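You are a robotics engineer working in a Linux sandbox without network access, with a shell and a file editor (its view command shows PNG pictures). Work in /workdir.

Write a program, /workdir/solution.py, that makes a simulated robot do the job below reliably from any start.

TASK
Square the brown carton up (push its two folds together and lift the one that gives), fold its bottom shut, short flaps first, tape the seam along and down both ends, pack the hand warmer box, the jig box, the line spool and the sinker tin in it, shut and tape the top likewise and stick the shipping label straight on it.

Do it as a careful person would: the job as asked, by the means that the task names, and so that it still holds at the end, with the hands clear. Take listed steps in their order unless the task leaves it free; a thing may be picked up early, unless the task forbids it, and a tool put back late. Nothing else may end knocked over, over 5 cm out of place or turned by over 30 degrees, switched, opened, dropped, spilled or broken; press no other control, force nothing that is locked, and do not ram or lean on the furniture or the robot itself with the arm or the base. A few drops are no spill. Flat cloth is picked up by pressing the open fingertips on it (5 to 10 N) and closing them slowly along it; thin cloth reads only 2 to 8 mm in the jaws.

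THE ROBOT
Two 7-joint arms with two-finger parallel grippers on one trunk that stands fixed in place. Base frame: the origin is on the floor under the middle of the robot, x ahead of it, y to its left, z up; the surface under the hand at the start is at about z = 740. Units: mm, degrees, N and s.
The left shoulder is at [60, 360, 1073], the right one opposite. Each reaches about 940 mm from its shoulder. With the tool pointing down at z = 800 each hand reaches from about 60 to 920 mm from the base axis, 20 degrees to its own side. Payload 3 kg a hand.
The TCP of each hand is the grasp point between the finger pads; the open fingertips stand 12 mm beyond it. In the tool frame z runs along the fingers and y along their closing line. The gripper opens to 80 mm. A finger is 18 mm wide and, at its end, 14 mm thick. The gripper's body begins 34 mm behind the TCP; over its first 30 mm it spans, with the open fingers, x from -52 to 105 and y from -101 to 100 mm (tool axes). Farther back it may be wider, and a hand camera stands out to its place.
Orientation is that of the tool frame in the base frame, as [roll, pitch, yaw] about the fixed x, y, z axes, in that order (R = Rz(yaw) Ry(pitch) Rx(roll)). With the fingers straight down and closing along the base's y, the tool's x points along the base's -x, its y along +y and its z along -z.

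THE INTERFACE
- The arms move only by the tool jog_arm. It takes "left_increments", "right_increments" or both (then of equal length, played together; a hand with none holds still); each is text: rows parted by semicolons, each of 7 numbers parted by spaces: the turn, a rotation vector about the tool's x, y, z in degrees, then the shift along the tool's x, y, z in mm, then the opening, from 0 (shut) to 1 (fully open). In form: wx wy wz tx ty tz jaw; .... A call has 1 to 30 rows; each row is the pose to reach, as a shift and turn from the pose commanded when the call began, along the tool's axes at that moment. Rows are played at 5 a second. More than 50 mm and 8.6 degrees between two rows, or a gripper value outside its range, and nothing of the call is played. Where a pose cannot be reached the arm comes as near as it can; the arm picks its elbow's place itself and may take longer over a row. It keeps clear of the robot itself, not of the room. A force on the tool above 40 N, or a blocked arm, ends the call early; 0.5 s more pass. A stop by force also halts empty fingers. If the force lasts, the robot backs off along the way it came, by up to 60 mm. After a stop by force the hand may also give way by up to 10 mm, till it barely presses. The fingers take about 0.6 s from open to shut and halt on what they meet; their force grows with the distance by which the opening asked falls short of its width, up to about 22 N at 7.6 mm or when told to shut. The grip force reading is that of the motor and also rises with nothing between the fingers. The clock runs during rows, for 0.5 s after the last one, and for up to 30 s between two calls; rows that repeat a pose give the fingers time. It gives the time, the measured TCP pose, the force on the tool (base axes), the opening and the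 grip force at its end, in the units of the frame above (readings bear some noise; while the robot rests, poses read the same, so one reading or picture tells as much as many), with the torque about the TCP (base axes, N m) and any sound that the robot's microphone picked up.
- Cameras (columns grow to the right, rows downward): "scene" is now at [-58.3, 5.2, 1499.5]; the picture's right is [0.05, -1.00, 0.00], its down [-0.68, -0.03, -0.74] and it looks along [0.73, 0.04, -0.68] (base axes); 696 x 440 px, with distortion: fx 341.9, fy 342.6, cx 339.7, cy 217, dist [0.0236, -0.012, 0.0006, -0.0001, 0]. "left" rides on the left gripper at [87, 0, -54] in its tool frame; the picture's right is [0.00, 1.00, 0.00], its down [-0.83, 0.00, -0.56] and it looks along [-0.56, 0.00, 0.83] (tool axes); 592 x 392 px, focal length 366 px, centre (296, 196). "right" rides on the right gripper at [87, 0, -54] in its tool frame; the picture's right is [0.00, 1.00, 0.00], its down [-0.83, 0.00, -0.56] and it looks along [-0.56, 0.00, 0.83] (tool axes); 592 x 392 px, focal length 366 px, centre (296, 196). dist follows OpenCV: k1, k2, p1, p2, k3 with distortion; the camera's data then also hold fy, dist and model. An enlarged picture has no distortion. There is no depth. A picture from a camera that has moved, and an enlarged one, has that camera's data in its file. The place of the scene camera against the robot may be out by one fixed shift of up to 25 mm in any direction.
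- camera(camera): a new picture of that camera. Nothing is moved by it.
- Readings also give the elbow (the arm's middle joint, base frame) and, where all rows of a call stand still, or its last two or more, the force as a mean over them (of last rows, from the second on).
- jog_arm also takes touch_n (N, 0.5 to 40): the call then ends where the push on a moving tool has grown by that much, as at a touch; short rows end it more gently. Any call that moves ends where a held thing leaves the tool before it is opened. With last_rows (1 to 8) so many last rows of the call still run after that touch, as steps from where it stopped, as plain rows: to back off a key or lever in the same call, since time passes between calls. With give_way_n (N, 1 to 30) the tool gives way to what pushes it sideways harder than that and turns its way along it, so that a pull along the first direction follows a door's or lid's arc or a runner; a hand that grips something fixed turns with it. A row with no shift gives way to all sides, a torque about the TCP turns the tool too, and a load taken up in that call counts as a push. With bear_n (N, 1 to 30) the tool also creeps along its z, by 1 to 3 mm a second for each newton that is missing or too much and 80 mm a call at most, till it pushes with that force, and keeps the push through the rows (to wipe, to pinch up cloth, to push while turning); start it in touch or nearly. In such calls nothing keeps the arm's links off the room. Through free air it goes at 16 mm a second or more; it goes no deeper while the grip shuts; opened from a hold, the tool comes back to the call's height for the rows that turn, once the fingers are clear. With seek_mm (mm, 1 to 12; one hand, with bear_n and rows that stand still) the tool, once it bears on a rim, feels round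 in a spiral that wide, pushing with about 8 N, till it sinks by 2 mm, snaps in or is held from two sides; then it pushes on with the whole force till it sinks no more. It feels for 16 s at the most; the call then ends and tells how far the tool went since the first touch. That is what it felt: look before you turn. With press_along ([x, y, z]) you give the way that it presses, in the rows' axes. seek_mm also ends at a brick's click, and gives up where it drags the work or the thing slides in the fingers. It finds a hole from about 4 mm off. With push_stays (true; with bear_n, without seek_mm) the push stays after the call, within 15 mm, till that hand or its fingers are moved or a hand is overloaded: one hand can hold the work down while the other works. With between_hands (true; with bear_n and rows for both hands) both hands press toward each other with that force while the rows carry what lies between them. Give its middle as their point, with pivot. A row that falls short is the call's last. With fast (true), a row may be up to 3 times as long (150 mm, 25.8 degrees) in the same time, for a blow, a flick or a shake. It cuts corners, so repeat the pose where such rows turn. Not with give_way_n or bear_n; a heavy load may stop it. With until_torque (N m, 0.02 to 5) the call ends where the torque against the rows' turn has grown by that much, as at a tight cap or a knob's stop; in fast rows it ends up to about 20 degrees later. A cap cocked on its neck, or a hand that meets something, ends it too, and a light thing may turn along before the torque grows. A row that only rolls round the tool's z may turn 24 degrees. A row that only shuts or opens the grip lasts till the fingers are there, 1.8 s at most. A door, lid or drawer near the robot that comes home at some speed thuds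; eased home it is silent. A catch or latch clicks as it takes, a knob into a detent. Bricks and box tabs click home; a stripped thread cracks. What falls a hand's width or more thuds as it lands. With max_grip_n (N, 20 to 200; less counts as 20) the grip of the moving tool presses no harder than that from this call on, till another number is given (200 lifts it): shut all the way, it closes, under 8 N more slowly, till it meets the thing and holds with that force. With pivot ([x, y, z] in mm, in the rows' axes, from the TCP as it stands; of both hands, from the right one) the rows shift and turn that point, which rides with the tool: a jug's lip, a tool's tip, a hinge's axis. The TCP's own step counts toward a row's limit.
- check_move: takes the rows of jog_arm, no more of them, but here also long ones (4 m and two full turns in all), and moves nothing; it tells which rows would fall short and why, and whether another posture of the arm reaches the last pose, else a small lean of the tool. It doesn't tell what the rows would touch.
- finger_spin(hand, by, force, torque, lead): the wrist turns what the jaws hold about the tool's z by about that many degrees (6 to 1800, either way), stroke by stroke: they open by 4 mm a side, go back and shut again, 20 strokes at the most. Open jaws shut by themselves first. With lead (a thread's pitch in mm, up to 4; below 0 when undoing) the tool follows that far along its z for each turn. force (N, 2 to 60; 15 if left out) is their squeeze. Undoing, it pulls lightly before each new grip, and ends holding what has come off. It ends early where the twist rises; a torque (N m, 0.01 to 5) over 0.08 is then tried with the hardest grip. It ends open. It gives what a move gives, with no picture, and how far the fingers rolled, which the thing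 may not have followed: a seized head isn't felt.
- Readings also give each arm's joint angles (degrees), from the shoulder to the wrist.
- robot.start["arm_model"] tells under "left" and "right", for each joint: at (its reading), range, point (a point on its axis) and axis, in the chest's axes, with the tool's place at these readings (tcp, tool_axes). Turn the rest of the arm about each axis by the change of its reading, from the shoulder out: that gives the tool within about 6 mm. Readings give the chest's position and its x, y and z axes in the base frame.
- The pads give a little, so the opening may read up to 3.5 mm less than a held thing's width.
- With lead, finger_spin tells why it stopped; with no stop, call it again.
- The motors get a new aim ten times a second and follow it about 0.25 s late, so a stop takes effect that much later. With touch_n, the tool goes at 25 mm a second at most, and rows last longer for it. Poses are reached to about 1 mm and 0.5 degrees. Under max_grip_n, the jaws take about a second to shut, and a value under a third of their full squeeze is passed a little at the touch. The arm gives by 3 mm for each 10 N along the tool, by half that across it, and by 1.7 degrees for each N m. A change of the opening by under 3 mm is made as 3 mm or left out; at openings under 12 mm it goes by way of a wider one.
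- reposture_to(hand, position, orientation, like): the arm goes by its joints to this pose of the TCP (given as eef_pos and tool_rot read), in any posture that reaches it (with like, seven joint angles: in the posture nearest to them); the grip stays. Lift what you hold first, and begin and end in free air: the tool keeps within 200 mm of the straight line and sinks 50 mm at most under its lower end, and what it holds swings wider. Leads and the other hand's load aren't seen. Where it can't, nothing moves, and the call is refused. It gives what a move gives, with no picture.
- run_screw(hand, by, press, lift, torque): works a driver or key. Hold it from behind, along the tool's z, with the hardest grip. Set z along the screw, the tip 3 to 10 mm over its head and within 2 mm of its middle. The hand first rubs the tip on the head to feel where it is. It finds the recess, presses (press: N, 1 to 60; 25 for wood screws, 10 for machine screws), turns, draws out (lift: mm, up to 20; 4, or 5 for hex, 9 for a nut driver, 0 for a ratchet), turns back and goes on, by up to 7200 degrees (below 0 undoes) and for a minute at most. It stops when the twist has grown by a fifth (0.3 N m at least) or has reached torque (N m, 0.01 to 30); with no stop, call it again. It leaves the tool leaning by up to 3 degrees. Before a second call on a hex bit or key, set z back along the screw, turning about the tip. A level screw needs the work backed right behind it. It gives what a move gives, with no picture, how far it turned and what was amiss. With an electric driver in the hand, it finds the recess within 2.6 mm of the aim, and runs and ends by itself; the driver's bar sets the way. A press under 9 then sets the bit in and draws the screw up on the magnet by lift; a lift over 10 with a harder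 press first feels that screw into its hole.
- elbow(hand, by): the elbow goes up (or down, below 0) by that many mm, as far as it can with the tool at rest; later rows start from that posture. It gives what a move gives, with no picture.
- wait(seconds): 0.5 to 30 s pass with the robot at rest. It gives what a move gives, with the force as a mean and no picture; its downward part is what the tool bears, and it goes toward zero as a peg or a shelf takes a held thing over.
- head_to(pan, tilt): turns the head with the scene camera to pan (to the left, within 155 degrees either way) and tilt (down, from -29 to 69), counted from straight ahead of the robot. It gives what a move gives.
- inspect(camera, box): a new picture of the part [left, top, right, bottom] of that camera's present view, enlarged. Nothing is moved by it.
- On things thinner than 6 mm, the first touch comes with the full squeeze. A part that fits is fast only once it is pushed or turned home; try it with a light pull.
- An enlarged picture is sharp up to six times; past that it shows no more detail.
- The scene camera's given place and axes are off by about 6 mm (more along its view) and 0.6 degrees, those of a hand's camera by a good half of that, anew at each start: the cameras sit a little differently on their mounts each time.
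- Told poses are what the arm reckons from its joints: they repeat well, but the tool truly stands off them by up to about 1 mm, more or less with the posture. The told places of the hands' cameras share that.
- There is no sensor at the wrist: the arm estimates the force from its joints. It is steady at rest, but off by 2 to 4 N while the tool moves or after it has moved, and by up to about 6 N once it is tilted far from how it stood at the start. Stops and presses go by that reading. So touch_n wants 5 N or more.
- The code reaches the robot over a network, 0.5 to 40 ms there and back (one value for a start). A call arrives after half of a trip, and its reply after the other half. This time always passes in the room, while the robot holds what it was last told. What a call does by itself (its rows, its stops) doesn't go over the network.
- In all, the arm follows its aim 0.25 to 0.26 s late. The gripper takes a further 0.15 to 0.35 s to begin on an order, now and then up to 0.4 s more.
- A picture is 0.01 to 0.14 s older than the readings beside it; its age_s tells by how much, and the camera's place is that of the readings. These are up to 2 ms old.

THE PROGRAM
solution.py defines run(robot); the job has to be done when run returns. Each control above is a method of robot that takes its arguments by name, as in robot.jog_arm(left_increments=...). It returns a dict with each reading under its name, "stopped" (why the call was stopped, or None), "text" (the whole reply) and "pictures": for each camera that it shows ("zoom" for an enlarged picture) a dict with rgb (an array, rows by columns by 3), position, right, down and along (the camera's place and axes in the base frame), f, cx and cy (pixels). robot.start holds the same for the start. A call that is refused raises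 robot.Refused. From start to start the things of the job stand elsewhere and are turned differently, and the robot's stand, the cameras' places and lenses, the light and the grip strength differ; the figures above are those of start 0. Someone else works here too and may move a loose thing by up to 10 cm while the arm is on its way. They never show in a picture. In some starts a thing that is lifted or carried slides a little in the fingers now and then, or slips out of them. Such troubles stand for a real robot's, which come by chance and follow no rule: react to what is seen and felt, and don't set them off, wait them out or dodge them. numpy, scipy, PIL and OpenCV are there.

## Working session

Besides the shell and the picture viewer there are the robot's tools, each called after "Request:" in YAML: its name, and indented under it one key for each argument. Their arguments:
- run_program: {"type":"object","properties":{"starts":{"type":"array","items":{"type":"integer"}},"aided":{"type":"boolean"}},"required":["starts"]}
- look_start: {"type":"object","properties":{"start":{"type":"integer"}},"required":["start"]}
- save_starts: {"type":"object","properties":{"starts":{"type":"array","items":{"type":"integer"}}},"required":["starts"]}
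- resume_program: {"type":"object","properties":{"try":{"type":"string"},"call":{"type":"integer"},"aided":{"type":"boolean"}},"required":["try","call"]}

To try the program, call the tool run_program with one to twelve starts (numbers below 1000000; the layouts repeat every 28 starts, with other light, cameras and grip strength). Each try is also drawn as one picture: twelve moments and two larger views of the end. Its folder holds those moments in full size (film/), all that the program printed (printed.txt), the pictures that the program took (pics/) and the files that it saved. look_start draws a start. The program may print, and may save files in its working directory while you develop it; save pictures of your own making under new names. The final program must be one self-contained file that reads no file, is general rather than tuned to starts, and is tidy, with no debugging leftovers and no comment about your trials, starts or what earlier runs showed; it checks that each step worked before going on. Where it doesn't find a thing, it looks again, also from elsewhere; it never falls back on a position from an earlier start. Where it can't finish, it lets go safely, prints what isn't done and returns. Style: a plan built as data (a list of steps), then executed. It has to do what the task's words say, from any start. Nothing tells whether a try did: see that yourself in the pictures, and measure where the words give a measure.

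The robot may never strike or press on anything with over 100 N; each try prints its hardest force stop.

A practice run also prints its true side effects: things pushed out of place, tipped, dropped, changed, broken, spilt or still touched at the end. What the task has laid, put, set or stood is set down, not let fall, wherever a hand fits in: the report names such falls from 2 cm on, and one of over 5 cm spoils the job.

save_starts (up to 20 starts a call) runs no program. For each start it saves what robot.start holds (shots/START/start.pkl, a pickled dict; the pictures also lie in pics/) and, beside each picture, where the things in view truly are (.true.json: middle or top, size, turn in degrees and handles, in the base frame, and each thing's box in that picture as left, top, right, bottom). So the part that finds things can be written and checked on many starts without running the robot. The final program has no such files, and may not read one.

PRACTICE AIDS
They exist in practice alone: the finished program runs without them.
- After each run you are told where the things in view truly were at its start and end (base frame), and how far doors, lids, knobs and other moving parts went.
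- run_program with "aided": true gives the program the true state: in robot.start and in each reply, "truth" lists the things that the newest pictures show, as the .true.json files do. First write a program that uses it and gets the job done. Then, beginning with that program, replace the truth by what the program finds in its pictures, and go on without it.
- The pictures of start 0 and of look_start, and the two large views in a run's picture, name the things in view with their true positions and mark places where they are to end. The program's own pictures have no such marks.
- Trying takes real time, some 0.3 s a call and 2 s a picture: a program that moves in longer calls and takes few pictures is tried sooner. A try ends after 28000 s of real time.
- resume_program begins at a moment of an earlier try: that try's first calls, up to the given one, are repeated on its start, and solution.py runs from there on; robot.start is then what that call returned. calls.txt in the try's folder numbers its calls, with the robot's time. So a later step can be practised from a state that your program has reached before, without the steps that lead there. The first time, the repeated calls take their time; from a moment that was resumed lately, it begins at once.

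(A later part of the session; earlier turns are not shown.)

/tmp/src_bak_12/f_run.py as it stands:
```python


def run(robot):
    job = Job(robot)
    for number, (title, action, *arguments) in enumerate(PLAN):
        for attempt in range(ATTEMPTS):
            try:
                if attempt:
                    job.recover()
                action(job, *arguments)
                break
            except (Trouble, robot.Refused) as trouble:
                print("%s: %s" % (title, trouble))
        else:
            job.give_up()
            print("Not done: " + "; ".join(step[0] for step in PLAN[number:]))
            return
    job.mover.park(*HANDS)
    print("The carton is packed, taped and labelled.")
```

```bash
cd /workdir; cat src/c_seeing.py
```

```text
# ---------------------------------------------------------------- seeing

# Ranges of hue, saturation and value, once the picture is tinted so that the table has its colour.
TABLE_COLOUR = vec(98, 135, 124)
COLOURS = {
    "table": ((149, 178), (0.18, 0.42), (0.14, 0.85)),
    "card": ((25, 41), (0.30, 0.64), (0.14, 1.0)),
    "amber": ((27, 40), (0.64, 1.0), (0.2, 1.0)),
    "orange": ((13, 31), (0.6, 1.0), (0.25, 9.0)),
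    "red": ((-20, 12), (0.33, 1.0), (0.2, 9.0)),
    "yellow": ((42, 64), (0.45, 1.0), (0.25, 9.0)),
    "green": ((95, 143), (0.2, 1.0), (0.12, 9.0)),
    "blue": ((200, 235), (0.38, 1.0), (0.15, 1.0)),
    "white": ((-60, 300), (0.0, 0.24), (0.68, 9.0)),
    "dark": ((-60, 300), (0.0, 0.17), (0.0, 0.33))}


class View:
    """A picture sorted into colours, with the place of its camera."""

    def __init__(self, camera, picture, tint):
        self.camera, self.f = camera, picture["f"]
        self.centre = vec(picture["cx"], picture["cy"])
        self.told = Pose(vec(*picture["position"]),
                         np.column_stack([picture[axis] for axis in ("right", "down", "along")]))
        self.correct(np.zeros(6))
        rgb = cv2.GaussianBlur(np.float32(picture["rgb"]) / 255, (0, 0), 0.8)
        self.rgb, self.size = rgb, vec(rgb.shape[1], rgb.shape[0])
        hue, saturation, value = cv2.split(cv2.cvtColor(rgb, cv2.COLOR_RGB2HSV))
        teal = (hue > 135) & (hue < 200) & (saturation > 0.17) & (saturation < 0.45) & (value > 0.25)
        if tint is None or teal.mean() > 0.2:
            tint = TABLE_COLOUR / 255 / np.median(rgb[teal], 0) if teal.any() else np.ones(3)
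        self.tint = tint
        self.hsv = cv2.cvtColor(rgb * np.float32(tint), cv2.COLOR_RGB2HSV)
        self.hsv[..., 0] = (self.hsv[..., 0] + 60) % 360 - 60

    def correct(self, error):
        """Takes the camera to be shifted and turned so from where it is told to be."""
        self.p = self.told.p + self.told.R @ error[:3]
        self.R = self.told.R @ Rotation.from_rotvec(error[3:], degrees=True).as_matrix()

    def hide(self, centres, radii):
        """Blanks out what balls cover."""
        depths = self.depth(centres)
        for pixel, depth, radius in zip(self.project(centres), depths, radii):
            if depth > radius + 15:
                cv2.circle(self.hsv, tuple(np.int32(pixel).tolist()), int(self.f * (radius + 2) / depth),
                           (0, -1, -1), -1)

    def mask(self, *colours):
        return np.any([cv2.inRange(self.hsv, *np.float32(COLOURS[colour]).T.copy()) > 0
                       for colour in colours], 0)

    def depth(self, points):
        return (points - self.p) @ self.R[:, 2]

    def project(self, points):
        local = (points - self.p) @ self.R
        return self.centre + self.f * local[..., :2] / np.maximum(local[..., 2:], 5)

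    def shows(self, point, border=0):
        pixel = self.project(point)
        return self.depth(point) > 30 and (pixel > border).all() and (pixel < self.size - border).all()

    def saturation(self, points):
        columns, rows = np.clip(self.project(np.array(points)), 0, self.size - 1).astype(int).T
        return np.median(self.hsv[rows, columns, 1])

    def on_level(self, pixels, z):
        """Where the rays of pixels meet a level plane."""
        rays = ((pixels - self.centre) / self.f) @ self.R[:, :2].T + self.R[:, 2]
        return self.p + rays * (z - self.p[2]) / np.minimum(rays[..., 2:], -1e-3)

    def blobs(self, colours, z, least):
        """Middles, on a level, of the patches of these colours, the largest first."""
        count, _, stats, middles = cv2.connectedComponentsWithStats(np.uint8(self.mask(*colours)))
        points = self.on_level(middles[1:] + 0.5, z)
        areas = stats[1:, cv2.CC_STAT_AREA] * (self.depth(points) / self.f) ** 2
        return [points[k] for k in np.argsort(-areas) if areas[k] > least]


def drift(first, second):
    """By how many pixels the gun's blue hub and amber roll have shifted in the view of the hand that holds it."""
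    before, after = (np.tanh(6 * (view.rgb[..., 0] - view.rgb[..., 2]) / (view.rgb.sum(-1) + 0.12))
                     for view in (first, second))
    likeness = cv2.matchTemplate(after[:265, 75:385], before[45:220, 120:340], cv2.TM_CCOEFF_NORMED)
    _, best, _, place = cv2.minMaxLoc(likeness)
    return math.dist(place, (45, 45)) if best > 0.9 else math.inf


class Looks(NamedTuple):
    """The colours of a thing, and those that can only be beside it."""
    own: tuple
    beside: tuple = ("table",)


class Canvas:
    """The part of a view round some points, on which outlines are drawn and scored."""

    def __init__(self, view, looks, points, border, grain):
        self.view = view
        pixel = max(view.depth(points.mean(0)), 30) / view.f
        pixels = view.project(points)
        self.low = np.clip(pixels.min(0) - border / pixel, 0, view.size - 2).astype(int)
        high = np.clip(pixels.max(0) + border / pixel, self.low + 2, view.size).astype(int)
        size = np.maximum(np.round((high - self.low) * min(1, pixel / grain)), 2).astype(int)
        self.scale = size / (high - self.low)
        self.area = pixel ** 2 / self.scale.prod()
        self.own, self.beside = (
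            cv2.resize(np.float32(view.mask(*colours)[self.low[1]:high[1], self.low[0]:high[0]]),
                       tuple(size.tolist()), interpolation=cv2.INTER_AREA) for colours in looks)
        self.weights = cv2.GaussianBlur(self.own - self.beside, (0, 0), 1.0).ravel() * self.area / 255

    def draw(self, solids):
        pixels = (self.view.project(np.concatenate(solids)) - self.low) * self.scale - 0.5
        pixels = np.int32(np.clip(pixels, -2000, 2000) * 16)
        cover, first = np.zeros(self.own.shape, np.uint8), 0
        for solid in solids:
            cv2.fillConvexPoly(cover, cv2.convexHull(pixels[first:first + len(solid)]), 255, cv2.LINE_AA, 4)
            first += len(solid)
        return cover

    def tally(self, solids):
        """Areas: in all, of the own colours and of the wrong ones within the outline."""
        inside = cv2.erode(self.draw(solids), np.ones((5, 5), np.uint8)) > 200
        return vec(inside.sum(), self.own[inside].sum(), self.beside[inside].sum()) * self.area


class Fit(NamedTuple):
    """Values of a model; the shares of its outline that show its own colours and wrong ones."""
    values: np.ndarray
    score: float
    seen: float
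    wrong: float


def fit(views, looks, model, starts, steps, grain, stiffness=0.0):
    """The values for which the outline of model(values), a list of convex solids, fits the views best.

    The search goes from coarse to fine; stiffness draws each value toward that of the first start."""
    steps, prior = vec(*steps), vec(*starts[0])
    starts = [vec(*start) for start in starts]
    for coarseness, keep in ((3.0, 4), (1.0, 1)):
        points = np.concatenate([solid for start in starts for solid in model(start)])
        canvases = [Canvas(view, looks, points, 30 * coarseness, grain * coarseness) for view in views]

        def loss(values):
            solids = model(values)
            return (np.sum(stiffness * ((values - prior) / steps) ** 2)
                    - sum(canvas.weights @ canvas.draw(solids).ravel() for canvas in canvases))

        def descend(start, reach):
            simplex = np.vstack([np.zeros(len(steps)), np.eye(len(steps))]) * reach
            found = minimize(lambda shift: loss(start + shift * steps), simplex[0], method="Nelder-Mead",
                             options=dict(initial_simplex=simplex, xatol=0.02 * coarseness, fatol=math.inf))
            return start + found.x * steps

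        starts = [descend(descend(start, coarseness), -coarseness / 2)
                  for start in sorted(starts, key=loss)[:keep]]
        starts = [min(starts, key=loss)]
    area, own, wrong = sum(canvas.tally(model(starts[0])) for canvas in canvases)
    return Fit(starts[0], -loss(starts[0]), own / max(area, 1), wrong / max(area, 1))


def block(low, high):
    return np.array(list(itertools.product(*zip(low, high))), float)


def drum(x, y, radius, low, high):
    ring = [(x + radius * cosd(angle), y + radius * sind(angle)) for angle in range(0, 360, 15)]
    return np.array([(*point, z) for point in ring for z in (low, high)])


def set_at(solids, p, R):
    return [p + solid @ R.T for solid in solids]


def yawed(angle):
    return np.array([[cosd(angle), -sind(angle), 0], [sind(angle), cosd(angle), 0], [0, 0, 1]])


def item_solids(item):
    half = vec(item.length, item.width, item.height) / 2
    return [drum(0, 0, half[0], -half[2], half[2]) if item.round else block(-half, half)]


def slab(ends, reach, normal):
    """A piece of card: its inner face goes by reach from the edge between ends."""
    face = np.vstack([ends, ends + reach])
    return np.vstack([face, face + normal * 3.5])


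def carton_solids(upper, lower, corner=90.0):
    """Walls and flaps of the standing carton; flap angles go far, left, near, right, inward from upright."""
    slant = vec(150 * cosd(corner), -150 * sind(corner), 0)
    edges = [X * along + slant * side / 2 for along, side in ((100, 1), (-100, 1), (-100, -1), (100, -1))]
    solids = []
    for k, (start, end) in enumerate([(0, 1), (3, 0), (2, 3), (1, 2)]):
        ends = np.array([edges[start], edges[end]])
        out = heading(bearing(ends[1] - ends[0]) + 90)
        crease = (SHORT_CREASE if k % 2 else LONG_CREASE) * Z
        solids.append(slab(ends - LONG_CREASE * Z, 2 * LONG_CREASE * Z, out))
        for sign, angle in ((1, upper[k]), (-1, lower[k])):
            solids.append(slab(ends + crease * sign, (Z * sign * cosd(angle) - out * sind(angle)) * FLAP,
                               Z * sign * sind(angle) + out * cosd(angle)))
    return solids


def carton_model(z, values):
    """The carton at x, y, yaw, with the angle of its corners and of its four upper flaps."""
    x, y, yaw, corner, *upper = values
    solids = carton_solids(upper, [90 * (z == UPRIGHT)] * 4, corner)
    if z != LYING:
        return set_at(solids, vec(x, y, z), yawed(yaw))
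    middle = vec(x, y, TABLE + 3.5 + 75 * sind(corner)) - heading(yaw) * 75 * cosd(corner)
    return set_at(solids, middle, yawed(yaw) @ vec((1, 0, 0), (0, 0, -1), (0, 1, 0)))


class Kind(NamedTuple):
    """A rigid thing as the cameras see it: its middle's height, the middles of its colours, how it rests."""
    solids: list
    looks: Looks
    z: float
    turns: range = range(1)
    patches: np.ndarray = np.zeros((1, 3))
    rest: np.ndarray = np.eye(3)

    @property
    def on_edge(self):
        return abs(self.rest[2, 2]) < 0.5

    def tipped(self, rest, height):
        return Kind(set_at(self.solids, 0, rest), self.looks, TABLE + height, range(0, 360, 20),
                    self.patches @ rest.T, rest)

    def guesses(self, *points):
        """The places that it may have if its colour shows at one of the points."""
        return [Spot(point - yawed(yaw) @ patch, yaw) for point in points for patch in self.patches for yaw in self.turns]


GUN, FEEDER, LABEL, LEAFLET = "tape gun", "label feeder", "shipping label", "leaflet"
CARD = Looks(("card",))
KINDS = {
    GUN: Kind([block((-153, -28.5, -16), (-24, -8, 11)), drum(36, 8.7, 36, 22, 23)],
              Looks(("blue",), ("table", "amber")), TABLE + 29, range(0, 360, 20), vec((36, 8.7, 23))),
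    FEEDER: Kind([block((-53, -55, -37.5), (53, 55, 36.5))], Looks(("dark",)), TABLE + 37.5, range(0, 90, 20)),
    LABEL: Kind([block((-LABEL_LENGTH / 2, -LABEL_WIDTH / 2, 0), (LABEL_LENGTH / 2, LABEL_WIDTH / 2, 0))],
                Looks(("white",), ("table", "dark")), LABEL_HEIGHT, range(0, 360, 90)),
    **{name: Kind(item_solids(item), Looks((item.colour,)), TABLE + item.height / 2,
                  range(1) if item.round else range(0, 180, 30)) for name, item in ITEMS.items()}}


def rests(name):
    """The ways in which a thing can come to rest after a fall, the usual one first."""
    kind = KINDS[name]
    if name == GUN:
        roll = drum(37, 7.5, 55, -24, 24)
        kind = kind._replace(solids=[kind.solids[0], roll[roll[:, 1] > 10]], looks=Looks(("blue", "amber", "orange")),
                             patches=vec((37, 20, 0), (0, 0, 0), (-94, -18, 0)))
        return [kind, kind.tipped(rot(X, 90) @ rot(Z, 6.6), 46), kind.tipped(rot(X, -90) @ rot(Z, 21), 63),
                kind.tipped(rot(Y, -3) @ rot(X, 180), 28)]
    if name not in ITEMS:
        return [kind]
    item = ITEMS[name]
    return [kind, kind.tipped(rot(X, 90), item.width / 2), kind.tipped(rot(Y, 90), item.length / 2)][:3 - item.round]


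def fit_rigid(views, kind, spots):
    def model(values):
        return set_at(kind.solids, vec(values[0], values[1], kind.z), yawed(values[2]))
    return fit(views, kind.looks, model, [(*spot.p[:2], spot.yaw) for spot in spots], (5, 5, 4), 1.0, (0, 0, 0.2))


def fit_kind(views, kind, spots, least=0.08):
    """The place of a rigid thing, searched from the given ones; None if too little of it shows there."""
    found = spots and views and fit_rigid(views, kind, spots)
    if not found or found.wrong > 0.07 or found.seen < least:
        return None
    return Spot(vec(*found.values[:2], kind.z), found.values[2])


def table_outline(view):
    """The table's top, a little short of its edges."""
    contours, _ = cv2.findContours(np.uint8(view.mask("table")), cv2.RETR_EXTERNAL, cv2.CHAIN_APPROX_SIMPLE)
    pixels = cv2.convexHull(max(contours, key=cv2.contourArea))[:, 0] + 0.5
    points = view.on_level(pixels, TABLE)
    return np.float32(points[:, :2] + (14, 0))


def leaflet_box(view):
    """The leaflet's board: it leans back from the longest edge where white stands on the table."""
    rows, columns = np.nonzero(view.mask("white")[:-4] & view.mask("table")[4:])
    points = view.on_level(np.column_stack([columns, rows + 2.0]), TABLE)
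    best = (0, 0, None)
    for yaw in range(-40, 41):
        ahead = points @ heading(yaw)
        for offset in np.unique(np.round(ahead / 8)) * 8:
            near = np.abs(ahead - offset) < 8
            best = max(best, (near.sum(), yaw, near), key=lambda line: line[0])
    count, yaw, near = best
    if count < 150:
        return []
    low, high = np.percentile(points[near] @ rot(Z, yaw), (4, 96), axis=0)
    R = rot(Z, yaw) @ rot(Y, 17)
    return [Box(rot(Z, yaw) @ (low + high) / 2 + R @ vec(20, 0, 200), R, vec(25, (high - low)[1] / 2 + 25, 200))]


def camera_errors(sightings):
    """Errors of the cameras' places and the things' places that best explain (view, name, point) sightings."""
    cameras = sorted({view.camera for view, _, _ in sightings})
    names = sorted({name for _, name, _ in sightings})
    pixels = [view.project(point) for view, _, point in sightings]
    places = np.array([np.median([point for _, seen, point in sightings if seen == name], 0) for name in names])
    spread = np.concatenate([[15] * 3 + [0.5] * 3 if camera == "scene" else [3] * 3 + [0.3] * 3
                             for camera in cameras])

    def misses(values, bound):
        errors, shifts = values[:len(spread)].reshape(-1, 6), values[len(spread):].reshape(-1, 2)
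        found = [values[:len(spread)] / spread]
        for (view, name, _), pixel in zip(sightings, pixels):
            view.correct(errors[cameras.index(view.camera)])
            k = names.index(name)
            miss = (view.on_level(pixel, places[k, 2]) - places[k])[:2] - shifts[k]
            found.append(miss / math.hypot(1, *miss / bound))
        return np.concatenate(found)

    values = np.zeros(len(spread) + 2 * len(names))
    for bound in (30, 10, 4):
        values = least_squares(misses, values, args=(bound,)).x
    return dict(zip(cameras, values[:len(spread)].reshape(-1, 6)))


class Eyes:
    """Takes pictures and turns them into views."""

    def __init__(self, mover):
        self.mover, self.robot = mover, mover.robot
        self.errors = {camera: np.zeros(6) for camera in ("scene", *HANDS)}
        self.frames = {camera: View(camera, self.robot.start["pictures"][camera], None) for camera in self.errors}

    def view(self, camera, picture):
        view = View(camera, picture, self.frames[camera].tint)
        view.correct(self.errors[camera])
        for hand in HANDS:
            centres, radii = ARMS[hand].balls(self.mover.joints(hand), hand_balls(self.mover.gap(hand) / 80))
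            view.hide(centres[0], radii)
        return view

    def whole(self, camera):
        self.frames[camera] = self.view(camera, self.robot.camera(camera=camera)["pictures"][camera])
        return self.frames[camera]

    def turn_head(self, pan, tilt):
        self.mover.note(self.robot.head_to(pan=pan, tilt=tilt))
        self.whole("scene")

    def frame_now(self, camera):
        """The camera's whole view as it stands now, without a new picture."""
        view = copy.copy(self.frames[camera])
        if camera in HANDS:
            hand = self.mover.measured(camera)
            view.p, view.R = hand.p + hand.R @ CAMERA.p, hand.R @ CAMERA.R
        return view

    def zoom(self, camera, point, radius):
        """An enlarged view of a ball round a point."""
        view = self.frame_now(camera)
        half = np.clip(radius * view.f / max(view.depth(point), 30), 40, None) * vec(1.3, 1)
        half = np.minimum(half, view.size / 2)
        middle = np.clip(view.project(point), half, view.size - half)
        box = [int(value) for value in (*(middle - half), *(middle + half))]
        return self.view(camera, self.robot.inspect(camera=camera, box=box)["pictures"]["zoom"])

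    def look(self, point, radius, cameras=("scene", *HANDS)):
        """Views of a place from those cameras that face it."""
        return [self.zoom(camera, point, radius) for camera in cameras
                if self.frame_now(camera).shows(point, 10)]
```

```bash
cd /workdir; cat src/d_job.py; cat src/f_run.py
```

```text
# ---------------------------------------------------------------- knowing where things are

class Form(NamedTuple):
    """How the carton is: its middle's height, its corners' angle and its upper flaps' angles."""
    z: float
    corner: float = 90.0
    long: float = 0.0
    short: float = 0.0


FLAT = Form(LYING, 2.0)
TABLE_MIDDLE = vec(720, -180, TABLE)


class Bench:
    """The things on the table, kept up to date by looking."""

    def __init__(self, robot):
        self.mover = Mover(robot)
        self.eyes = Eyes(self.mover)
        self.table = None
        self.spots, self.tipped = {}, {}
        self.carton, self.form, self.flaps = None, FLAT, np.zeros(4)
        self.expected, self.heading_for, self.extent = FLAT, None, None

    def on_table(self, point):
        """How far a point is from the table's edges."""
        return cv2.pointPolygonTest(self.table, (float(point[0]), float(point[1])), True)

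    @staticmethod
    def boxes(name, spot):
        if name in ITEMS:
            return item_boxes(ITEMS[name], spot)
        return {GUN: gun_boxes, FEEDER: feeder_boxes, LABEL: label_boxes}[name](spot)

    def note(self, name, spot):
        self.spots[name], boxes = spot, self.boxes(name, spot)
        if name in self.tipped:
            turn = yawed(spot.yaw) @ self.tipped[name].rest @ yawed(-spot.yaw)
            middle = spot.level(KINDS[name].z).p
            boxes = [Box(spot.p + turn @ (box.centre - middle), turn @ box.R, box.half) for box in boxes]
        self.mover.obstacles[name] = boxes

    def forget(self, name):
        for known in (self.spots, self.tipped, self.mover.obstacles):
            known.pop(name, None)

    def in_sight(self, name, point, view):
        """Whether a point is on the table, and not behind one of the things that have many colours."""
        ray = np.linspace(point, view.p, 200)
        return self.on_table(point) > 0 and all(
            box.distance(ray).all() for key in {LEAFLET, GUN, CARTON} - {name}
            for box in self.mover.obstacles.get(key, ()))

    def patches(self, name, views):
        """Places that have a thing's colour, the largest of each view first."""
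        kind = self.tipped.get(name, KINDS[name])
        return [point for view in views for point in view.blobs(kind.looks.own, kind.z + kind.patches[0, 2], 150)[:20]
                if self.in_sight(name, point, view)]

    def candidates(self, name, views):
        """Places where a thing shows: where it was, or else near a patch of its colour."""
        kind = self.tipped.get(name, KINDS[name])
        if name in self.spots:
            yield fit_kind(views, kind, [self.spots[name]], 0.15)
        if name == LABEL:
            feeder = self.spots[FEEDER]
            yield fit_kind(views, kind, [Spot(feeder.p - heading(feeder.yaw + turn) * 31, feeder.yaw + turn)
                                         for turn in kind.turns], 0.2)
            return
        for point in self.patches(name, views)[:5]:
            spot = fit_kind(views, kind, kind.guesses(point), 0.2)
            if spot and any(self.in_sight(name, spot.p, view) for view in views):
                yield spot

    def locate(self, name, views):
        """Notes where a thing is; False if the views don't show it."""
        for spot in filter(None, self.candidates(name, views)):
            if name != LABEL or math.dist(spot.p[:2], self.spots[FEEDER].p[:2]) < 50:
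                before, period = self.spots.get(name, spot).yaw, self.tipped.get(name, KINDS[name]).turns.stop
                self.note(name, spot._replace(yaw=before + wrap(spot.yaw - before, period)))
                return True
        return False

    def look_from(self, hand, target, yaw, distance, slants=(15, 30, 45)):
        """Takes a hand's camera to where it sees a point, as near to the asked way as the arm allows."""
        poses = [look_pose(target, yaw + turn, distance, slant)
                 for turn in (0, 25, -25, 50, -50, 80, -80) for slant in slants]
        margins = []
        for pose in poses:
            room = gap_to(placed(self.mover.tool_balls(hand), pose.p, pose.R), self.mover.boxes())
            margins.append(min(self.mover.choose(**{hand: [pose]})[0], room - 25))
            if margins[-1] > 10:
                break
        self.mover.begin(**{hand: [poses[int(np.argmax(margins))]]})
        return self.eyes.whole(hand)

    def outlooks(self):
        """Views of the table from the head, from the hands at its sides, and from the hands above it."""
        self.mover.park(*HANDS)
        yield [self.eyes.zoom("scene", TABLE_MIDDLE, 480)]
        yield [*map(self.eyes.whole, HANDS)]
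        for y in (200, 0, -250, -550):
            hand = HANDS[y < -100]
            for x in (760, 560):
                with contextlib.suppress(NoWay):
                    yield [self.look_from(hand, vec(x, y, TABLE), 0, 450)]

    def find(self, name):
        """Searches the table for a thing's colour, and looks closely at what has it."""
        for views in self.outlooks():
            for point in self.patches(name, views)[:2]:
                with contextlib.suppress(NoWay):
                    if self.examine(name, point):
                        return
        raise Trouble("the %s is nowhere to be seen" % name)

    def examine(self, name, point):
        """Tells from two sides whether a thing is near a point, and how it rests there."""
        views = [self.look_from(HANDS[int(point[1] < -100)], point, yaw, 360, (25, 40)) for yaw in (50, -50)]
        if name == LABEL:
            return self.locate(name, views)
        points = [point] + [near for near in self.patches(name, views) if math.dist(near, point) < 170][:4]
        kinds = rests(name)
        fits = [fit_rigid(views, kind, kind.guesses(*points)) for kind in kinds]
        best = int(np.argmax([found.score * (1.05 if k == 0 else 1) for k, found in enumerate(fits)]))
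        if DEV: print('rests',*['%.0f/%.2f/%.2f'%f[1:] for f in fits],end=' ')
        if fits[best].wrong > 0.12 or fits[best].seen < 0.2:
            return False
        self.forget(name)
        if best:
            self.tipped[name] = kinds[best]
        self.note(name, Spot(vec(*fits[best].values[:2], kinds[best].z), wrap(fits[best].values[2])))
        return True

    def glance(self):
        """Notes the things that have been moved since they were last seen."""
        views = [self.eyes.zoom("scene", TABLE_MIDDLE, 480)]
        for name, spot in list(self.spots.items()):
            if self.locate(name, views) and np.linalg.norm(self.spots[name].p - spot.p) < 8:
                self.note(name, spot)

    def fit_carton(self, views, form, spots, firm=0.0):
        flaps = self.flaps if form == self.form else [form.long, form.short] * 2
        loose = form.z != LYING and form.long < 80
        stiffness = (firm, firm, firm, 5 if form.z == LYING else 200) + (15 if loose else 2000,) * 4
        return fit(views, CARD, lambda values: carton_model(form.z, values),
                   [(*spot.p[:2], spot.yaw, form.corner, *flaps) for spot in spots],
                   (5, 5, 2, 2, 5, 5, 5, 5), 1.5, stiffness)

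    def note_carton(self, form, values):
        x, y, yaw, corner, *flaps = values
        self.carton = Spot(vec(x, y, form.z), wrap(yaw - 100, 180) + 100)
        self.form, self.flaps = form._replace(corner=corner), vec(*flaps)
        self.expected = self.form
        self.block_carton(form.z, values)

    def block_carton(self, z, values):
        """Keeps the arms off the carton; between spread flaps they may come down to its rim."""
        solids = carton_model(z, values)
        self.extent = box_round(np.concatenate(solids), yawed(values[2]))
        flaps = [box_round(flap, frame(flap[2] - flap[0], x=flap[1] - flap[0])) for flap in solids[1::3]]
        walls = box_round(np.concatenate(solids[::3]), yawed(values[2]))
        self.mover.obstacles[CARTON] = [walls, *flaps] if max(values[4:]) < -20 else [self.extent]

    def expect(self, form, spot=None):
        """Tells what the next move is to make of the carton."""
        self.expected, self.heading_for = form, (spot or self.carton).level(form.z)

    def arrive(self):
        """Takes it that the move did so, till the next look."""
        spot, form = self.heading_for, self.expected
        self.block_carton(form.z, (*spot.p[:2], spot.yaw, form.corner, *[form.long, form.short] * 2))

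    def see_carton(self):
        """Measures the carton, with the hands out of the way, as it was or as it was to become."""
        self.mover.park(*HANDS)
        spots = [self.heading_for, self.carton]
        views = self.eyes.look((spots[0].p + spots[1].p) / 2 + Z * 30, 260)
        if not self.settle_carton(views, spots):
            views = [self.eyes.zoom("scene", TABLE_MIDDLE, 480), *map(self.eyes.whole, HANDS)]
            spots = [Spot(point + heading(yaw) * 75 * cosd(self.form.corner), yaw)
                     for point in views[0].blobs(CARD.own, TABLE + 50, 15000) if self.on_table(point) > 0
                     for yaw in range(10, 190, 15)]
            if not (spots and self.settle_carton(views, spots)):
                raise Trouble("the carton isn't as it should be")
        return views

    def settle_carton(self, views, spots):
        """Notes the carton if it shows near one of the spots."""
        found, form = max(((self.fit_carton(views, form, spots), form) for form in {self.form, self.expected}),
                          key=lambda pair: pair[0].score)
        if DEV: self.mover.robot.say('fit %.0f %.2f %.3f'%found[1:])
        if found.wrong > 0.05 or found.seen < 0.5:
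            return False
        self.note_carton(form, found.values)
        self.heading_for = self.carton
        return True

    def carton_unmoved(self):
        views = self.eyes.look(self.carton.p + Z * 30, 260)
        x, y, yaw, *_ = self.fit_carton(views, self.form, [self.carton], 30).values
        return math.dist((x, y), self.carton.p[:2]) < 9 and abs(yaw - self.carton.yaw) < 4

    def find_flat_carton(self, views):
        guesses = [Spot(point + heading(yaw) * 75, yaw) for point in views[0].blobs(CARD.own, TABLE, 20000)
                   if self.on_table(point) > 50 for yaw in (70, 90, 110)]
        found = guesses and self.fit_carton(views, FLAT, guesses)
        if found and found.wrong < 0.05 and found.seen > 0.6:
            self.note_carton(FLAT, found.values)
            self.heading_for = self.carton
        return self.carton is not None

    def survey(self):
        """Finds everything, and learns how the cameras truly sit from seeing it from several sides."""
        mover, eyes = self.mover, self.eyes
        mover.obstacles["unseen"] = [standing_box(TABLE_MIDDLE, 0, 700, 1400, 90),
                                     standing_box(TABLE_MIDDLE + X * 360, 0, 300, 1400, 380)]
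        mover.park(*HANDS)
        eyes.turn_head(-6, 44)
        views = [eyes.zoom("scene", TABLE_MIDDLE, 480)]
        self.table, mover.obstacles[LEAFLET] = table_outline(views[0]), leaflet_box(views[0])
        if not (self.find_flat_carton(views) or any(map(self.find_flat_carton, self.outlooks()))):
            raise Trouble("the carton is nowhere to be seen")
        for name in KINDS:
            if not self.locate(name, views):
                self.find(name)
        del mover.obstacles["unseen"]
        items = np.mean([self.spots[name].p for name in ITEMS], 0)
        flat, gun = self.carton.at(-75).copy(), self.spots[GUN].p
        flat[2] = TABLE
        views += [eyes.zoom("scene", point, 220) for point in (items, flat, gun)]
        for hand, target, yaws in (("left", 0.7 * items + 0.3 * flat, (60, -80)),
                                   ("right", 0.8 * flat + 0.2 * items, (80, -60)), ("right", gun, (0,))):
            views += [self.look_from(hand, target, yaw, 400) for yaw in yaws]
            if hand == "left":
                mover.park(hand)
        eyes.errors.update(camera_errors([(view, *seen) for view in views for seen in self.sightings(view)]))
        for view in views:
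            view.correct(eyes.errors[view.camera])
        self.table, mover.obstacles[LEAFLET] = table_outline(views[0]), leaflet_box(views[0])
        self.note_carton(FLAT, self.fit_carton(views, FLAT, [self.carton]).values)
        for name, spot in list(self.spots.items()):
            if not self.locate(name, [view for view in views if view.shows(spot.p, 30)]):
                self.find(name)

    def sightings(self, view):
        """Names and seeming places of the things that a view shows well."""
        for name, spot in self.spots.items():
            corners = np.vstack([box.corners() for box in self.boxes(name, spot)])
            if name != FEEDER and all(view.shows(corner) for corner in corners):
                seen = fit_kind([view], KINDS[name], [spot])
                if seen:
                    yield name, seen.p
        if np.mean([view.shows(corner) for corner in flat_box(self.carton).corners()]) > 0.7:
            found = self.fit_carton([view], FLAT, [self.carton])
            if found.wrong < 0.05:
                yield CARTON, vec(*found.values[:2], TABLE + 5)


def run(robot):
    job = Job(robot)
    for number, step in enumerate(PLAN):
        if not job.carry_out(*step):
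            job.give_up()
            print("Not done: " + "; ".join(title for title, *_ in PLAN[number:]))
            return
    job.withdraw()
    print("The carton is packed, taped and labelled.")
```

```bash
cd /workdir; sed -n 1,430p src/e_work.py
```

```text
# ---------------------------------------------------------------- the work

SHORT_SPREAD, LONG_SPREAD = 80.0, 88.0
ROLLS = (0, -9, 9, -17, 17)
FIXTURES = (FEEDER, LABEL, LEAFLET)
ATTEMPTS = 8


def work_scripts(site):
    """What the hands are to do at the place where the carton stands; spreading its flaps turns it a little."""
    inverted, upright = site.level(INVERTED), site.level(UPRIGHT)
    turned = upright._replace(yaw=site.yaw - 5)
    scripts = [packing_script(turned, item) for item in ITEMS.values()]
    scripts += [long_flaps_script(turned, -52), short_flaps_script(turned, -46),
                long_flaps_script(inverted), short_flaps_script(inverted),
                spread_script(upright, True, LONG_SPREAD), spread_script(upright, False, SHORT_SPREAD)]
    return scripts + [taping_script(upright), taping_script(inverted)]


def carried(start, end, box=lambda spot: standing_box(spot.p, spot.yaw, 207, 200, 0)):
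    """Balls for the ground that the carton passes over."""
    return np.vstack([footprint(box(start.toward(end, share))) for share in (0, 0.33, 0.67, 1)])


class Job(Bench):
    """The steps of the job. Each checks what it did, and can be tried again after Trouble."""

    def __init__(self, robot):
        super().__init__(robot)
        self.site = self.gun_home = None
        self.gun_at_home, self.gun_seen = True, None
        self.reserved, self.slack = np.zeros((0, 4)), 0.0
        self.held, self.packed, self.cramped = dict.fromkeys(HANDS), set(), set()
        self.grasp = GUN_GRASP
        self.label_hold, self.label_laid = None, False

    # ---- choosing places

    def margin(self, *scripts, enough=-math.inf):
        """The least margin of reach in the scripts; it stops at the first that hasn't enough."""
        least = math.inf
        for script in scripts:
            least = min(least, self.mover.choose(**outline(script))[0])
            if least < enough:
                break
        return least

    def fixtures(self):
        """The things that are to stay where they are, less the slack that is allowed where room is short."""
        return [box._replace(half=np.maximum(box.half - (self.slack, self.slack, 0), 1))
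                for name in FIXTURES for box in self.mover.obstacles.get(name, ())]

    def has_way(self, start, end, gap):
        """Whether the carton keeps a gap to the fixtures on its way, or at least the one that it has."""
        now = gap_to(carried(start, start), self.fixtures())
        return gap_to(carried(start, end), self.fixtures()) > min(gap, now - 1)

    def first_fit(self, options, assess, enough, tries):
        """The first option that assess gives enough, else the best of those tried; None is no try."""
        obstacles = self.mover.obstacles
        self.mover.obstacles = {name: obstacles.get(name, []) for name in FIXTURES}
        best = (-8, None)
        for option in options:
            worth = assess(option)
            if worth is not None:
                best, tries = max(best, (worth, option), key=lambda pair: pair[0]), tries - 1
                if worth >= enough or not tries:
                    break
        self.mover.obstacles = obstacles
        return best

    def standing_place(self, lying):
        """Margin and place, at the site or to the right of it, where the lying carton can be stood."""
        def assess(spot):
            if self.has_way(lying, spot, 4):
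                return self.margin(stand_script(lying, spot))
        return self.first_fit([self.site._replace(p=self.site.p - Y * shift).level(INVERTED)
                               for shift in (0, 45, 90)], assess, 5, 3)

    def lying_places(self, near):
        shifts = sorted(itertools.product(range(-50, 71, 30), range(-120, 61, 35)),
                        key=lambda shift: math.dist(shift, (25, -40)))
        spots = [Spot(near.p + vec(*shift, 0), 95).level(LYING) for shift in shifts]
        return [spot for spot in spots if self.on_table(spot.p) > 70]

    def lying_place(self, carton, tries=12):
        """Margin and place for the carton to lie, half way through being turned over."""
        def assess(spot):
            script = tumble_script(carton.level(INVERTED), spot)
            if gap_to(sweep(script), self.fixtures()) > 8 and self.has_way(carton, spot, 8):
                margin = self.margin(script)
                return margin if margin < -8 else min(margin, self.standing_place(spot)[0])
        return self.first_fit(self.lying_places(carton), assess, 5, tries)

    def squaring_place(self):
        """Where the flat carton is to be squared up, and how far off their middles its folds are pushed."""
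        def assess(option):
            flat, offset = option
            dragged = flat is not now
            if gap_to(squaring_room(flat, offset, first), self.fixtures()) < (14 if dragged else 3):
                return None
            if dragged and gap_to(carried(now, flat, flat_box), feeder) <= 0:
                return None
            scripts = [squaring_script(flat, offset, first)] + [drag_script(now, flat)] * dragged
            astray = Spot(flat.p - (8, 8, 0), flat.yaw + 2).level(LYING)
            return min(self.margin(*scripts), self.standing_place(astray)[0] + 4) - 2 * dragged

        now, first = self.carton.level(TABLE), self.form.corner * (self.form.corner > 8)
        feeder = self.mover.obstacles[FEEDER]
        places = [now._replace(p=now.at(*shift)) for shift in itertools.product(range(-200, 201, 20), range(-90, 61, 15))]
        places = sorted((flat for flat in places if not first and self.on_table(flat.p) > 90),
                        key=lambda flat: math.dist(flat.p, now.p))
        options = [(now, 0), (now, -15)] + [(flat, 0) for flat in places]
        option = self.first_fit(options, assess, 4, 40)[1]
        if not option:
            raise NoRoom("there is no room to square the carton up")
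        return (*option, option[0] is not now)

    def choose_site(self):
        """Picks where the carton is to stand, and reserves the room that the work will take."""
        model = np.vstack([*map(sweep, work_scripts(Spot(np.zeros(3), 0))),
                           footprint(standing_box((0, 0), 0, 230, 180, 0))])
        model = model[model[:, 2] - model[:, 3] < TABLE + 130]

        def assess(site):
            if (self.on_table(site.p) < 80 or gap_to(carried(site, site), self.fixtures()) < 8
                    or gap_to(placed(model, site.p, yawed(site.yaw)), self.fixtures()) < 12):
                return None
            self.site = site
            margin = self.margin(*work_scripts(site), enough=0)
            return margin if margin < 0 else min(margin, self.lying_place(site, 5)[0] + 3)

        def awkwardness(site):
            x, y, _ = site.p
            return math.hypot((x - 590) / 60, (y + 60) / 80, max(0, 130 - self.on_table(site.p)) / 28)

        sites = [Spot(vec(x, y, 0), np.interp(x, [590, 680], [118, 123]))
                 for x in range(530, 701, 10) for y in range(-160, 41, 20)]
        self.site = self.first_fit(sorted(sites, key=awkwardness), assess, 7, 40)[1]
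        lying = self.site and self.lying_place(self.site)[1]
        if not lying:
            raise NoRoom("there is no place to work on the carton")
        self.gun_home = self.spots[GUN]
        self.reserved = np.vstack([
            placed(model, self.site.p, yawed(self.site.yaw)), carried(self.carton, self.site),
            sweep(tumble_script(self.site.level(INVERTED), lying)), carried(self.site, lying),
            footprint(lying_box(lying)), footprint(carton_box(self.site.level(UPRIGHT), spread=75))])

    def free_spot(self, name, avoid):
        """A near place for a thing that is out of the way, and where it can be put and taken again."""
        now = self.spots.get(name) or Spot(self.mover.aim[self.hand_for(name)].p, 0).level(KINDS[name].z)
        others = [(box, 75 if key in ITEMS else 125) for key, boxes in self.mover.obstacles.items()
                  if key not in (name, CARTON) for box in boxes]
        shoulder = ARMS[self.hand_for(name)].shoulder
        yaws = (10, -60, 70) if name == GUN else (0, 90)
        spots = [Spot(vec(x, y, now.p[2]), yaw) for x in range(400, 881, 20) for y in range(-860, 501, 20)
                 for yaw in yaws if 380 < math.dist((x, y), shoulder[:2]) < 770]
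        for spot in sorted(spots, key=lambda spot: math.dist(spot.p, now.p)):
            boxes = self.boxes(name, spot)
            if (all(box.distance(spot.p) > room for box, room in others)
                    and all(self.on_table(corner) > 15 for box in boxes for corner in box.corners())
                    and self.is_clear(name, spot, avoid, 20) and self.suits(name, spot)):
                return spot
        raise Trouble("there is no free place for the %s" % name)

    # ---- taking and putting

    @staticmethod
    def hand_for(name):
        return "right" if name == GUN else "left"

    @staticmethod
    def grasps(name, spot, rolls=(0,), grasp=GUN_GRASP):
        if name == GUN:
            return [gun_grasp_pose(spot, grasp, roll) for roll in rolls]
        item = ITEMS[name]
        return [item_grasp(item, spot, turn, roll) for roll in rolls
                for turn in range(0, 360, 30 if item.round else 180)]

    @staticmethod
    def hand_room(pose, boxes):
        """The gap between obstacles and a hand that comes straight down to a pose."""
        balls = placed(hand_balls(pose.jaw), pose.p, pose.R)
        return gap_to(np.vstack([balls + (0, 0, up, 0) for up in range(0, 131, 26)]), boxes)

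    def best_grasp(self, name, poses):
        """Worth and index of the pose with room for the hand, within easy reach, and upright if it can be."""
        hand, boxes = self.hand_for(name), self.mover.boxes(ignore=(name,))
        carton = self.mover.obstacles[CARTON]
        worths = [min(self.hand_room(pose, boxes), self.hand_room(pose, carton) / 2, 8) * 3
                  - 50 * abs(pose.R[2, 1]) - angle_between(pose.R, DOWN) / 30 for pose in poses]
        worths = self.mover.whim(len(poses)) + worths
        return max((worths[k] + min(self.mover.choose(**{hand: [poses[k].raised(130), poses[k]]})[0], 15), k)
                   for k in np.argsort(worths)[::-1][:8])

    def leeway(self, name, *where):
        """The margin of room and of reach at the best of some grasps."""
        poses = self.grasps(name, *where)
        pose = poses[self.best_grasp(name, poses)[1]]
        return min(self.hand_room(pose, self.mover.boxes(ignore=(name,))) + 2,
                   self.mover.choose(**{self.hand_for(name): [pose.raised(130), pose]})[0] + 5)

    def suits(self, name, spot):
        return all(self.leeway(name, spot, (0,), grasp) >= 0 for grasp in (GUN_GRASP, self.grasp))

    def is_clear(self, name, spot, avoid, gap):
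        """Whether a thing there is out of the way, and can be taken while the carton stands open."""
        spots = [self.site] + [self.carton] * (self.form.z == UPRIGHT)
        spread = [carton_box(spot.level(UPRIGHT), 58, 72) for spot in spots]
        return (gap_to(avoid, self.boxes(name, spot)) > gap
                and max(self.hand_room(pose, spread) for pose in self.grasps(name, spot)) > gap + 10)

    @staticmethod
    def thickness(name):
        return GUN_WIDTH if name == GUN else ITEMS[name].width if name in ITEMS else 0

    def holds(self, hand):
        return self.mover.gap(hand) > self.thickness(self.held[hand]) - 6

    def check_hold(self, hand):
        if not self.holds(hand):
            raise Trouble("the %s isn't in the fingers" % self.held[hand])

    def topple(self, name):
        """Lays a thing that has landed on its edge flat again; the gun goes on its plate."""
        hand, spot, boxes = self.hand_for(name), self.spots[name], self.mover.boxes(ignore=(name,))
        R = yawed(spot.yaw) @ self.tipped[name].rest
        if name == GUN:
            middle, thickness, ways = spot.p + R @ ROLL, ROLL_WIDTH, [-R[:, 2]]
            boxes += self.mover.obstacles[GUN][:2]
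        else:
            middle, thickness, ways = spot.p, ITEMS[name].height, [-R[:, 2], R[:, 2]]
        scripts = [topple_script(hand, middle, thickness, way, side) for way in ways for side in (1, -1)]
        self.mover.perform(max(scripts, key=lambda script: min(self.margin(script), gap_to(sweep(script), boxes))))
        self.forget(name)

    def draw_out(self, name):
        """Draws a thing that the fingers can't get round to where they can."""
        def way_room(end):
            return min(gap_to(footprint(box._replace(centre=box.centre + (end.p - spot.p) * share)), boxes)
                       for box in self.boxes(name, spot) for share in (0.3, 0.65, 1))

        def worth(end):
            grasps = self.gun_grasps() if name == GUN else [None]
            return max(self.leeway(name, end, ROLLS, grasp) for grasp in grasps) - math.dist(end.p, spot.p) / 40

        hand, spot, boxes = self.hand_for(name), self.spots[name], self.mover.boxes(ignore=(name,))
        top = (spot.at(up=ITEMS[name].height / 2) if name in ITEMS else
               spot.at(37, 7.5, 29) if name in self.tipped else spot.at(37, -7.5, 23))
        ends = [spot._replace(p=spot.p + heading(way) * length) for way in range(0, 360, 30) for length in (60, 120)]
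        ends = [end for end in ends if self.on_table(end.p) > 70 and way_room(end) >= min(way_room(spot), 0)]
        shift = max(ends, key=worth, default=spot).p - spot.p
        scripts = [draw_script(hand, top, shift, yaw, lean) for lean in (10, 25, 40) for yaw in range(0, 360, 30)]
        worths = [min(gap_to(sweep(script), boxes), 8) + min(self.margin(script), 10) for script in scripts]
        script = scripts[np.argmax(self.mover.whim(len(scripts)) + worths)]
        if not ends or self.margin(script) < -4:
            raise Trouble("the %s lies where the hand can't get at it" % name)
        self.mover.perform(script)
        self.cramped.discard(name)
        if not self.examine(name, top + shift):
            self.forget(name)

    def approach(self, name, rolls):
        """Brings the open hand close over a thing, looking on the way; its grasp, or None if it isn't there."""
        def grasps():
            return self.grasps(name, self.spots[name], rolls, self.grasp)

        def stays(within):
            spot = self.spots[name]
            if not self.locate(name, [self.eyes.whole(hand)]):
                self.forget(name)
                return False
            return math.dist(self.spots[name].p, spot.p) < within and abs(self.spots[name].yaw - spot.yaw) < within

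        mover, hand = self.mover, self.hand_for(name)
        choice = self.best_grasp(name, grasps())[1]
        grasp = grasps()[choice]
        mover.begin(**{hand: [grasp.raised(170 if name == GUN else 130), grasp]})
        if not stays(12):
            return None
        spot, grasp = self.spots[name], grasps()[choice]
        mover.move(**{hand: [grasp.raised(100), grasp.raised(40)]}, step=30)
        if name not in self.tipped and not stays(8):
            mover.shift(hand, Z * 100)
            return None
        self.note(name, spot)
        return grasp

    def pick_up(self, name, rolls):
        """Lifts a thing; False if it wasn't where it had been."""
        mover, hand = self.mover, self.hand_for(name)
        grasp = self.approach(name, rolls)
        if not grasp:
            return False
        if mover.move(**{hand: [grasp]}, touch=9):
            if mover.aim[hand].p[2] > grasp.p[2] + (2 if name == GUN else 5):
                self.cramped.add(name)
                raise Trouble("the hand came down on something beside the %s" % name)
            mover.shift(hand, Z)
        mover.grip(**{hand: 0.0})
        if abs(mover.gap(hand) - self.thickness(name)) > 6:
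            mover.grip(**{hand: grasp.jaw})
            raise Trouble("the fingers missed the %s" % name)
        self.held[hand] = name
        self.cramped.discard(name)
        if name == GUN:
            self.gun_home = self.spots[GUN] if self.gun_at_home else self.gun_home
            self.gun_at_home, self.gun_seen = False, self.eyes.whole(hand)
        self.forget(name)
        mover.load[hand] = gun_load(self.grasp) if name == GUN else item_load(ITEMS[name])
        mover.shift(hand, Z * 30, step=8)
        mover.shift(hand, Z * 100, step=25)
        self.check_hold(hand)
        return True

    def turning_place(self):
        """Scripts for turning the gun over, low above a free part of the table if they can be."""
        boxes = self.mover.boxes()
        places = itertools.product((1020, 1100, 1180), range(-200, 401, 75), range(450, 701, 50), (80, 110), (1, -1))
        for z, y, x, yaw, side in places:
            handle = Spot(vec(x, y, z), yaw)
            if self.on_table(handle.p) > 70 and self.extent.distance(handle.level(TABLE).p) > 110:
                scripts = turning_scripts(handle, side)
                room = np.vstack([sweep(sum(scripts, [])), rod(handle.p, handle.at(up=-130), 90)])
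                if gap_to(room, boxes) > 25 and self.margin(sum(scripts, [])) > 6:
                    return scripts
        raise Trouble("there is no room to turn the tape gun over")

    def turn_gun_over(self):
        give, take_back, leave = self.turning_place()
        self.mover.begin(**outline(give + take_back))
        self.check_hold("right")
        for script, hand in ((give[1:], "left"), (take_back, "right")):
            self.mover.perform(script, True)
            self.held[hand] = GUN
            self.check_hold(hand)
            self.let_go(other(hand), 0.6)
        self.grasp = overturned(self.grasp)
        self.mover.load["right"] = gun_load(self.grasp)
        self.mover.perform(leave, True)

    def gun_grasps(self):
        return OVERTURNED_GRASPS if GUN in self.tipped else GUN_GRASPS

    def rearrange(self, name):
        """Gets a thing that can't be taken in the usual way to a better place; the gun by another grasp."""
        def leeway(grasp):
            return min(self.leeway(GUN, self.spots[GUN], ROLLS, grasp), 5)

        if name == GUN:
            self.grasp = max(self.gun_grasps(), key=leeway)
        if name != GUN or leeway(self.grasp) < 5 * (name in self.cramped):
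            self.draw_out(name)
        elif self.pick_up(GUN, ROLLS):
            if self.grasp is OVERTURNED_GRASPS[0]:
                self.turn_gun_over()
            self.put_down(GUN)

    def take(self, name):
        rolls = (0,) if name == GUN else ROLLS
        for _ in range(8):
            if name in self.held.values():
                return
            self.grasp = GUN_GRASP
            if name not in self.spots:
                self.find(name)
            if name in self.tipped and self.tipped[name].on_edge:
                self.topple(name)
            elif name in self.tipped or self.leeway(name, self.spots[name], rolls) < 6 * (name in self.cramped):
                self.rearrange(name)
            else:
                self.pick_up(name, rolls)
        if name not in self.held.values():
            raise Trouble("the %s can't be taken" % name)

    def let_go(self, hand, jaw):
        self.mover.grip(**{hand: jaw})
        self.held[hand] = self.mover.load[hand] = None

    def put(self, name, spot):
        mover, hand = self.mover, self.hand_for(name)
        poses = self.grasps(name, spot, (0,), self.grasp)
        pose = poses[self.best_grasp(name, poses)[1]]
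        shut = pose.opened(0.0)
        mover.begin(**{hand: [shut.raised(130), shut]})
        self.check_hold(hand)
        mover.move(**{hand: [shut.raised(30)]}, step=25)
        mover.move(**{hand: [shut.raised(-8 if name == GUN else -1)]}, touch=8)
        self.let_go(hand, pose.jaw)
        if name == GUN and is_overturned(self.grasp):
            self.tipped[GUN] = rests(GUN)[-1]
        self.note(name, spot)
        mover.shift(hand, Z * 40, step=15)
        mover.shift(hand, Z * (130 if name == GUN else 90))
        if not self.locate(name, [self.eyes.whole(hand)]) or math.dist(self.spots[name].p, spot.p) > 25:
            raise Trouble("the %s isn't where it was put" % name)
        self.gun_at_home |= spot is self.gun_home and name not in self.tipped

    def resting_place(self, name):
        """A place out of the way for a thing; the gun's own, unless that is needed or hard to reach."""
        avoid = np.vstack([self.reserved, footprint(self.extent)])
        if name == GUN and gap_to(avoid, gun_boxes(self.gun_home)) > 5 and self.suits(GUN, self.gun_home):
            return self.gun_home
        return self.free_spot(name, avoid)

    def put_down(self, name):
        self.put(name, self.resting_place(name))

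    def make_room(self, *balls):
        """Moves loose things out of the given room, and out of the room that is reserved."""
        avoid = np.vstack([self.reserved, *balls])
        for _ in range(8):
            names = [name for name in (*ITEMS, GUN) if name in self.spots
                     and not self.is_clear(name, self.spots[name], avoid, 5)]
            if not names:
                return
            name = max(names, key=lambda name: self.best_grasp(name, self.grasps(name, self.spots[name]))[0])
            self.take(name)
            self.put(name, self.free_spot(name, np.vstack([avoid, footprint(self.extent)])))
        raise Trouble("things keep getting in the way")

    # ---- the carton

    def ready(self, script_for, form=None, spot=None):
        """Brings the hands to the start of a script and sees that the carton is still there."""
        for _ in range(3):
            script = script_for(self.carton)
            self.mover.begin(**outline(script))
```

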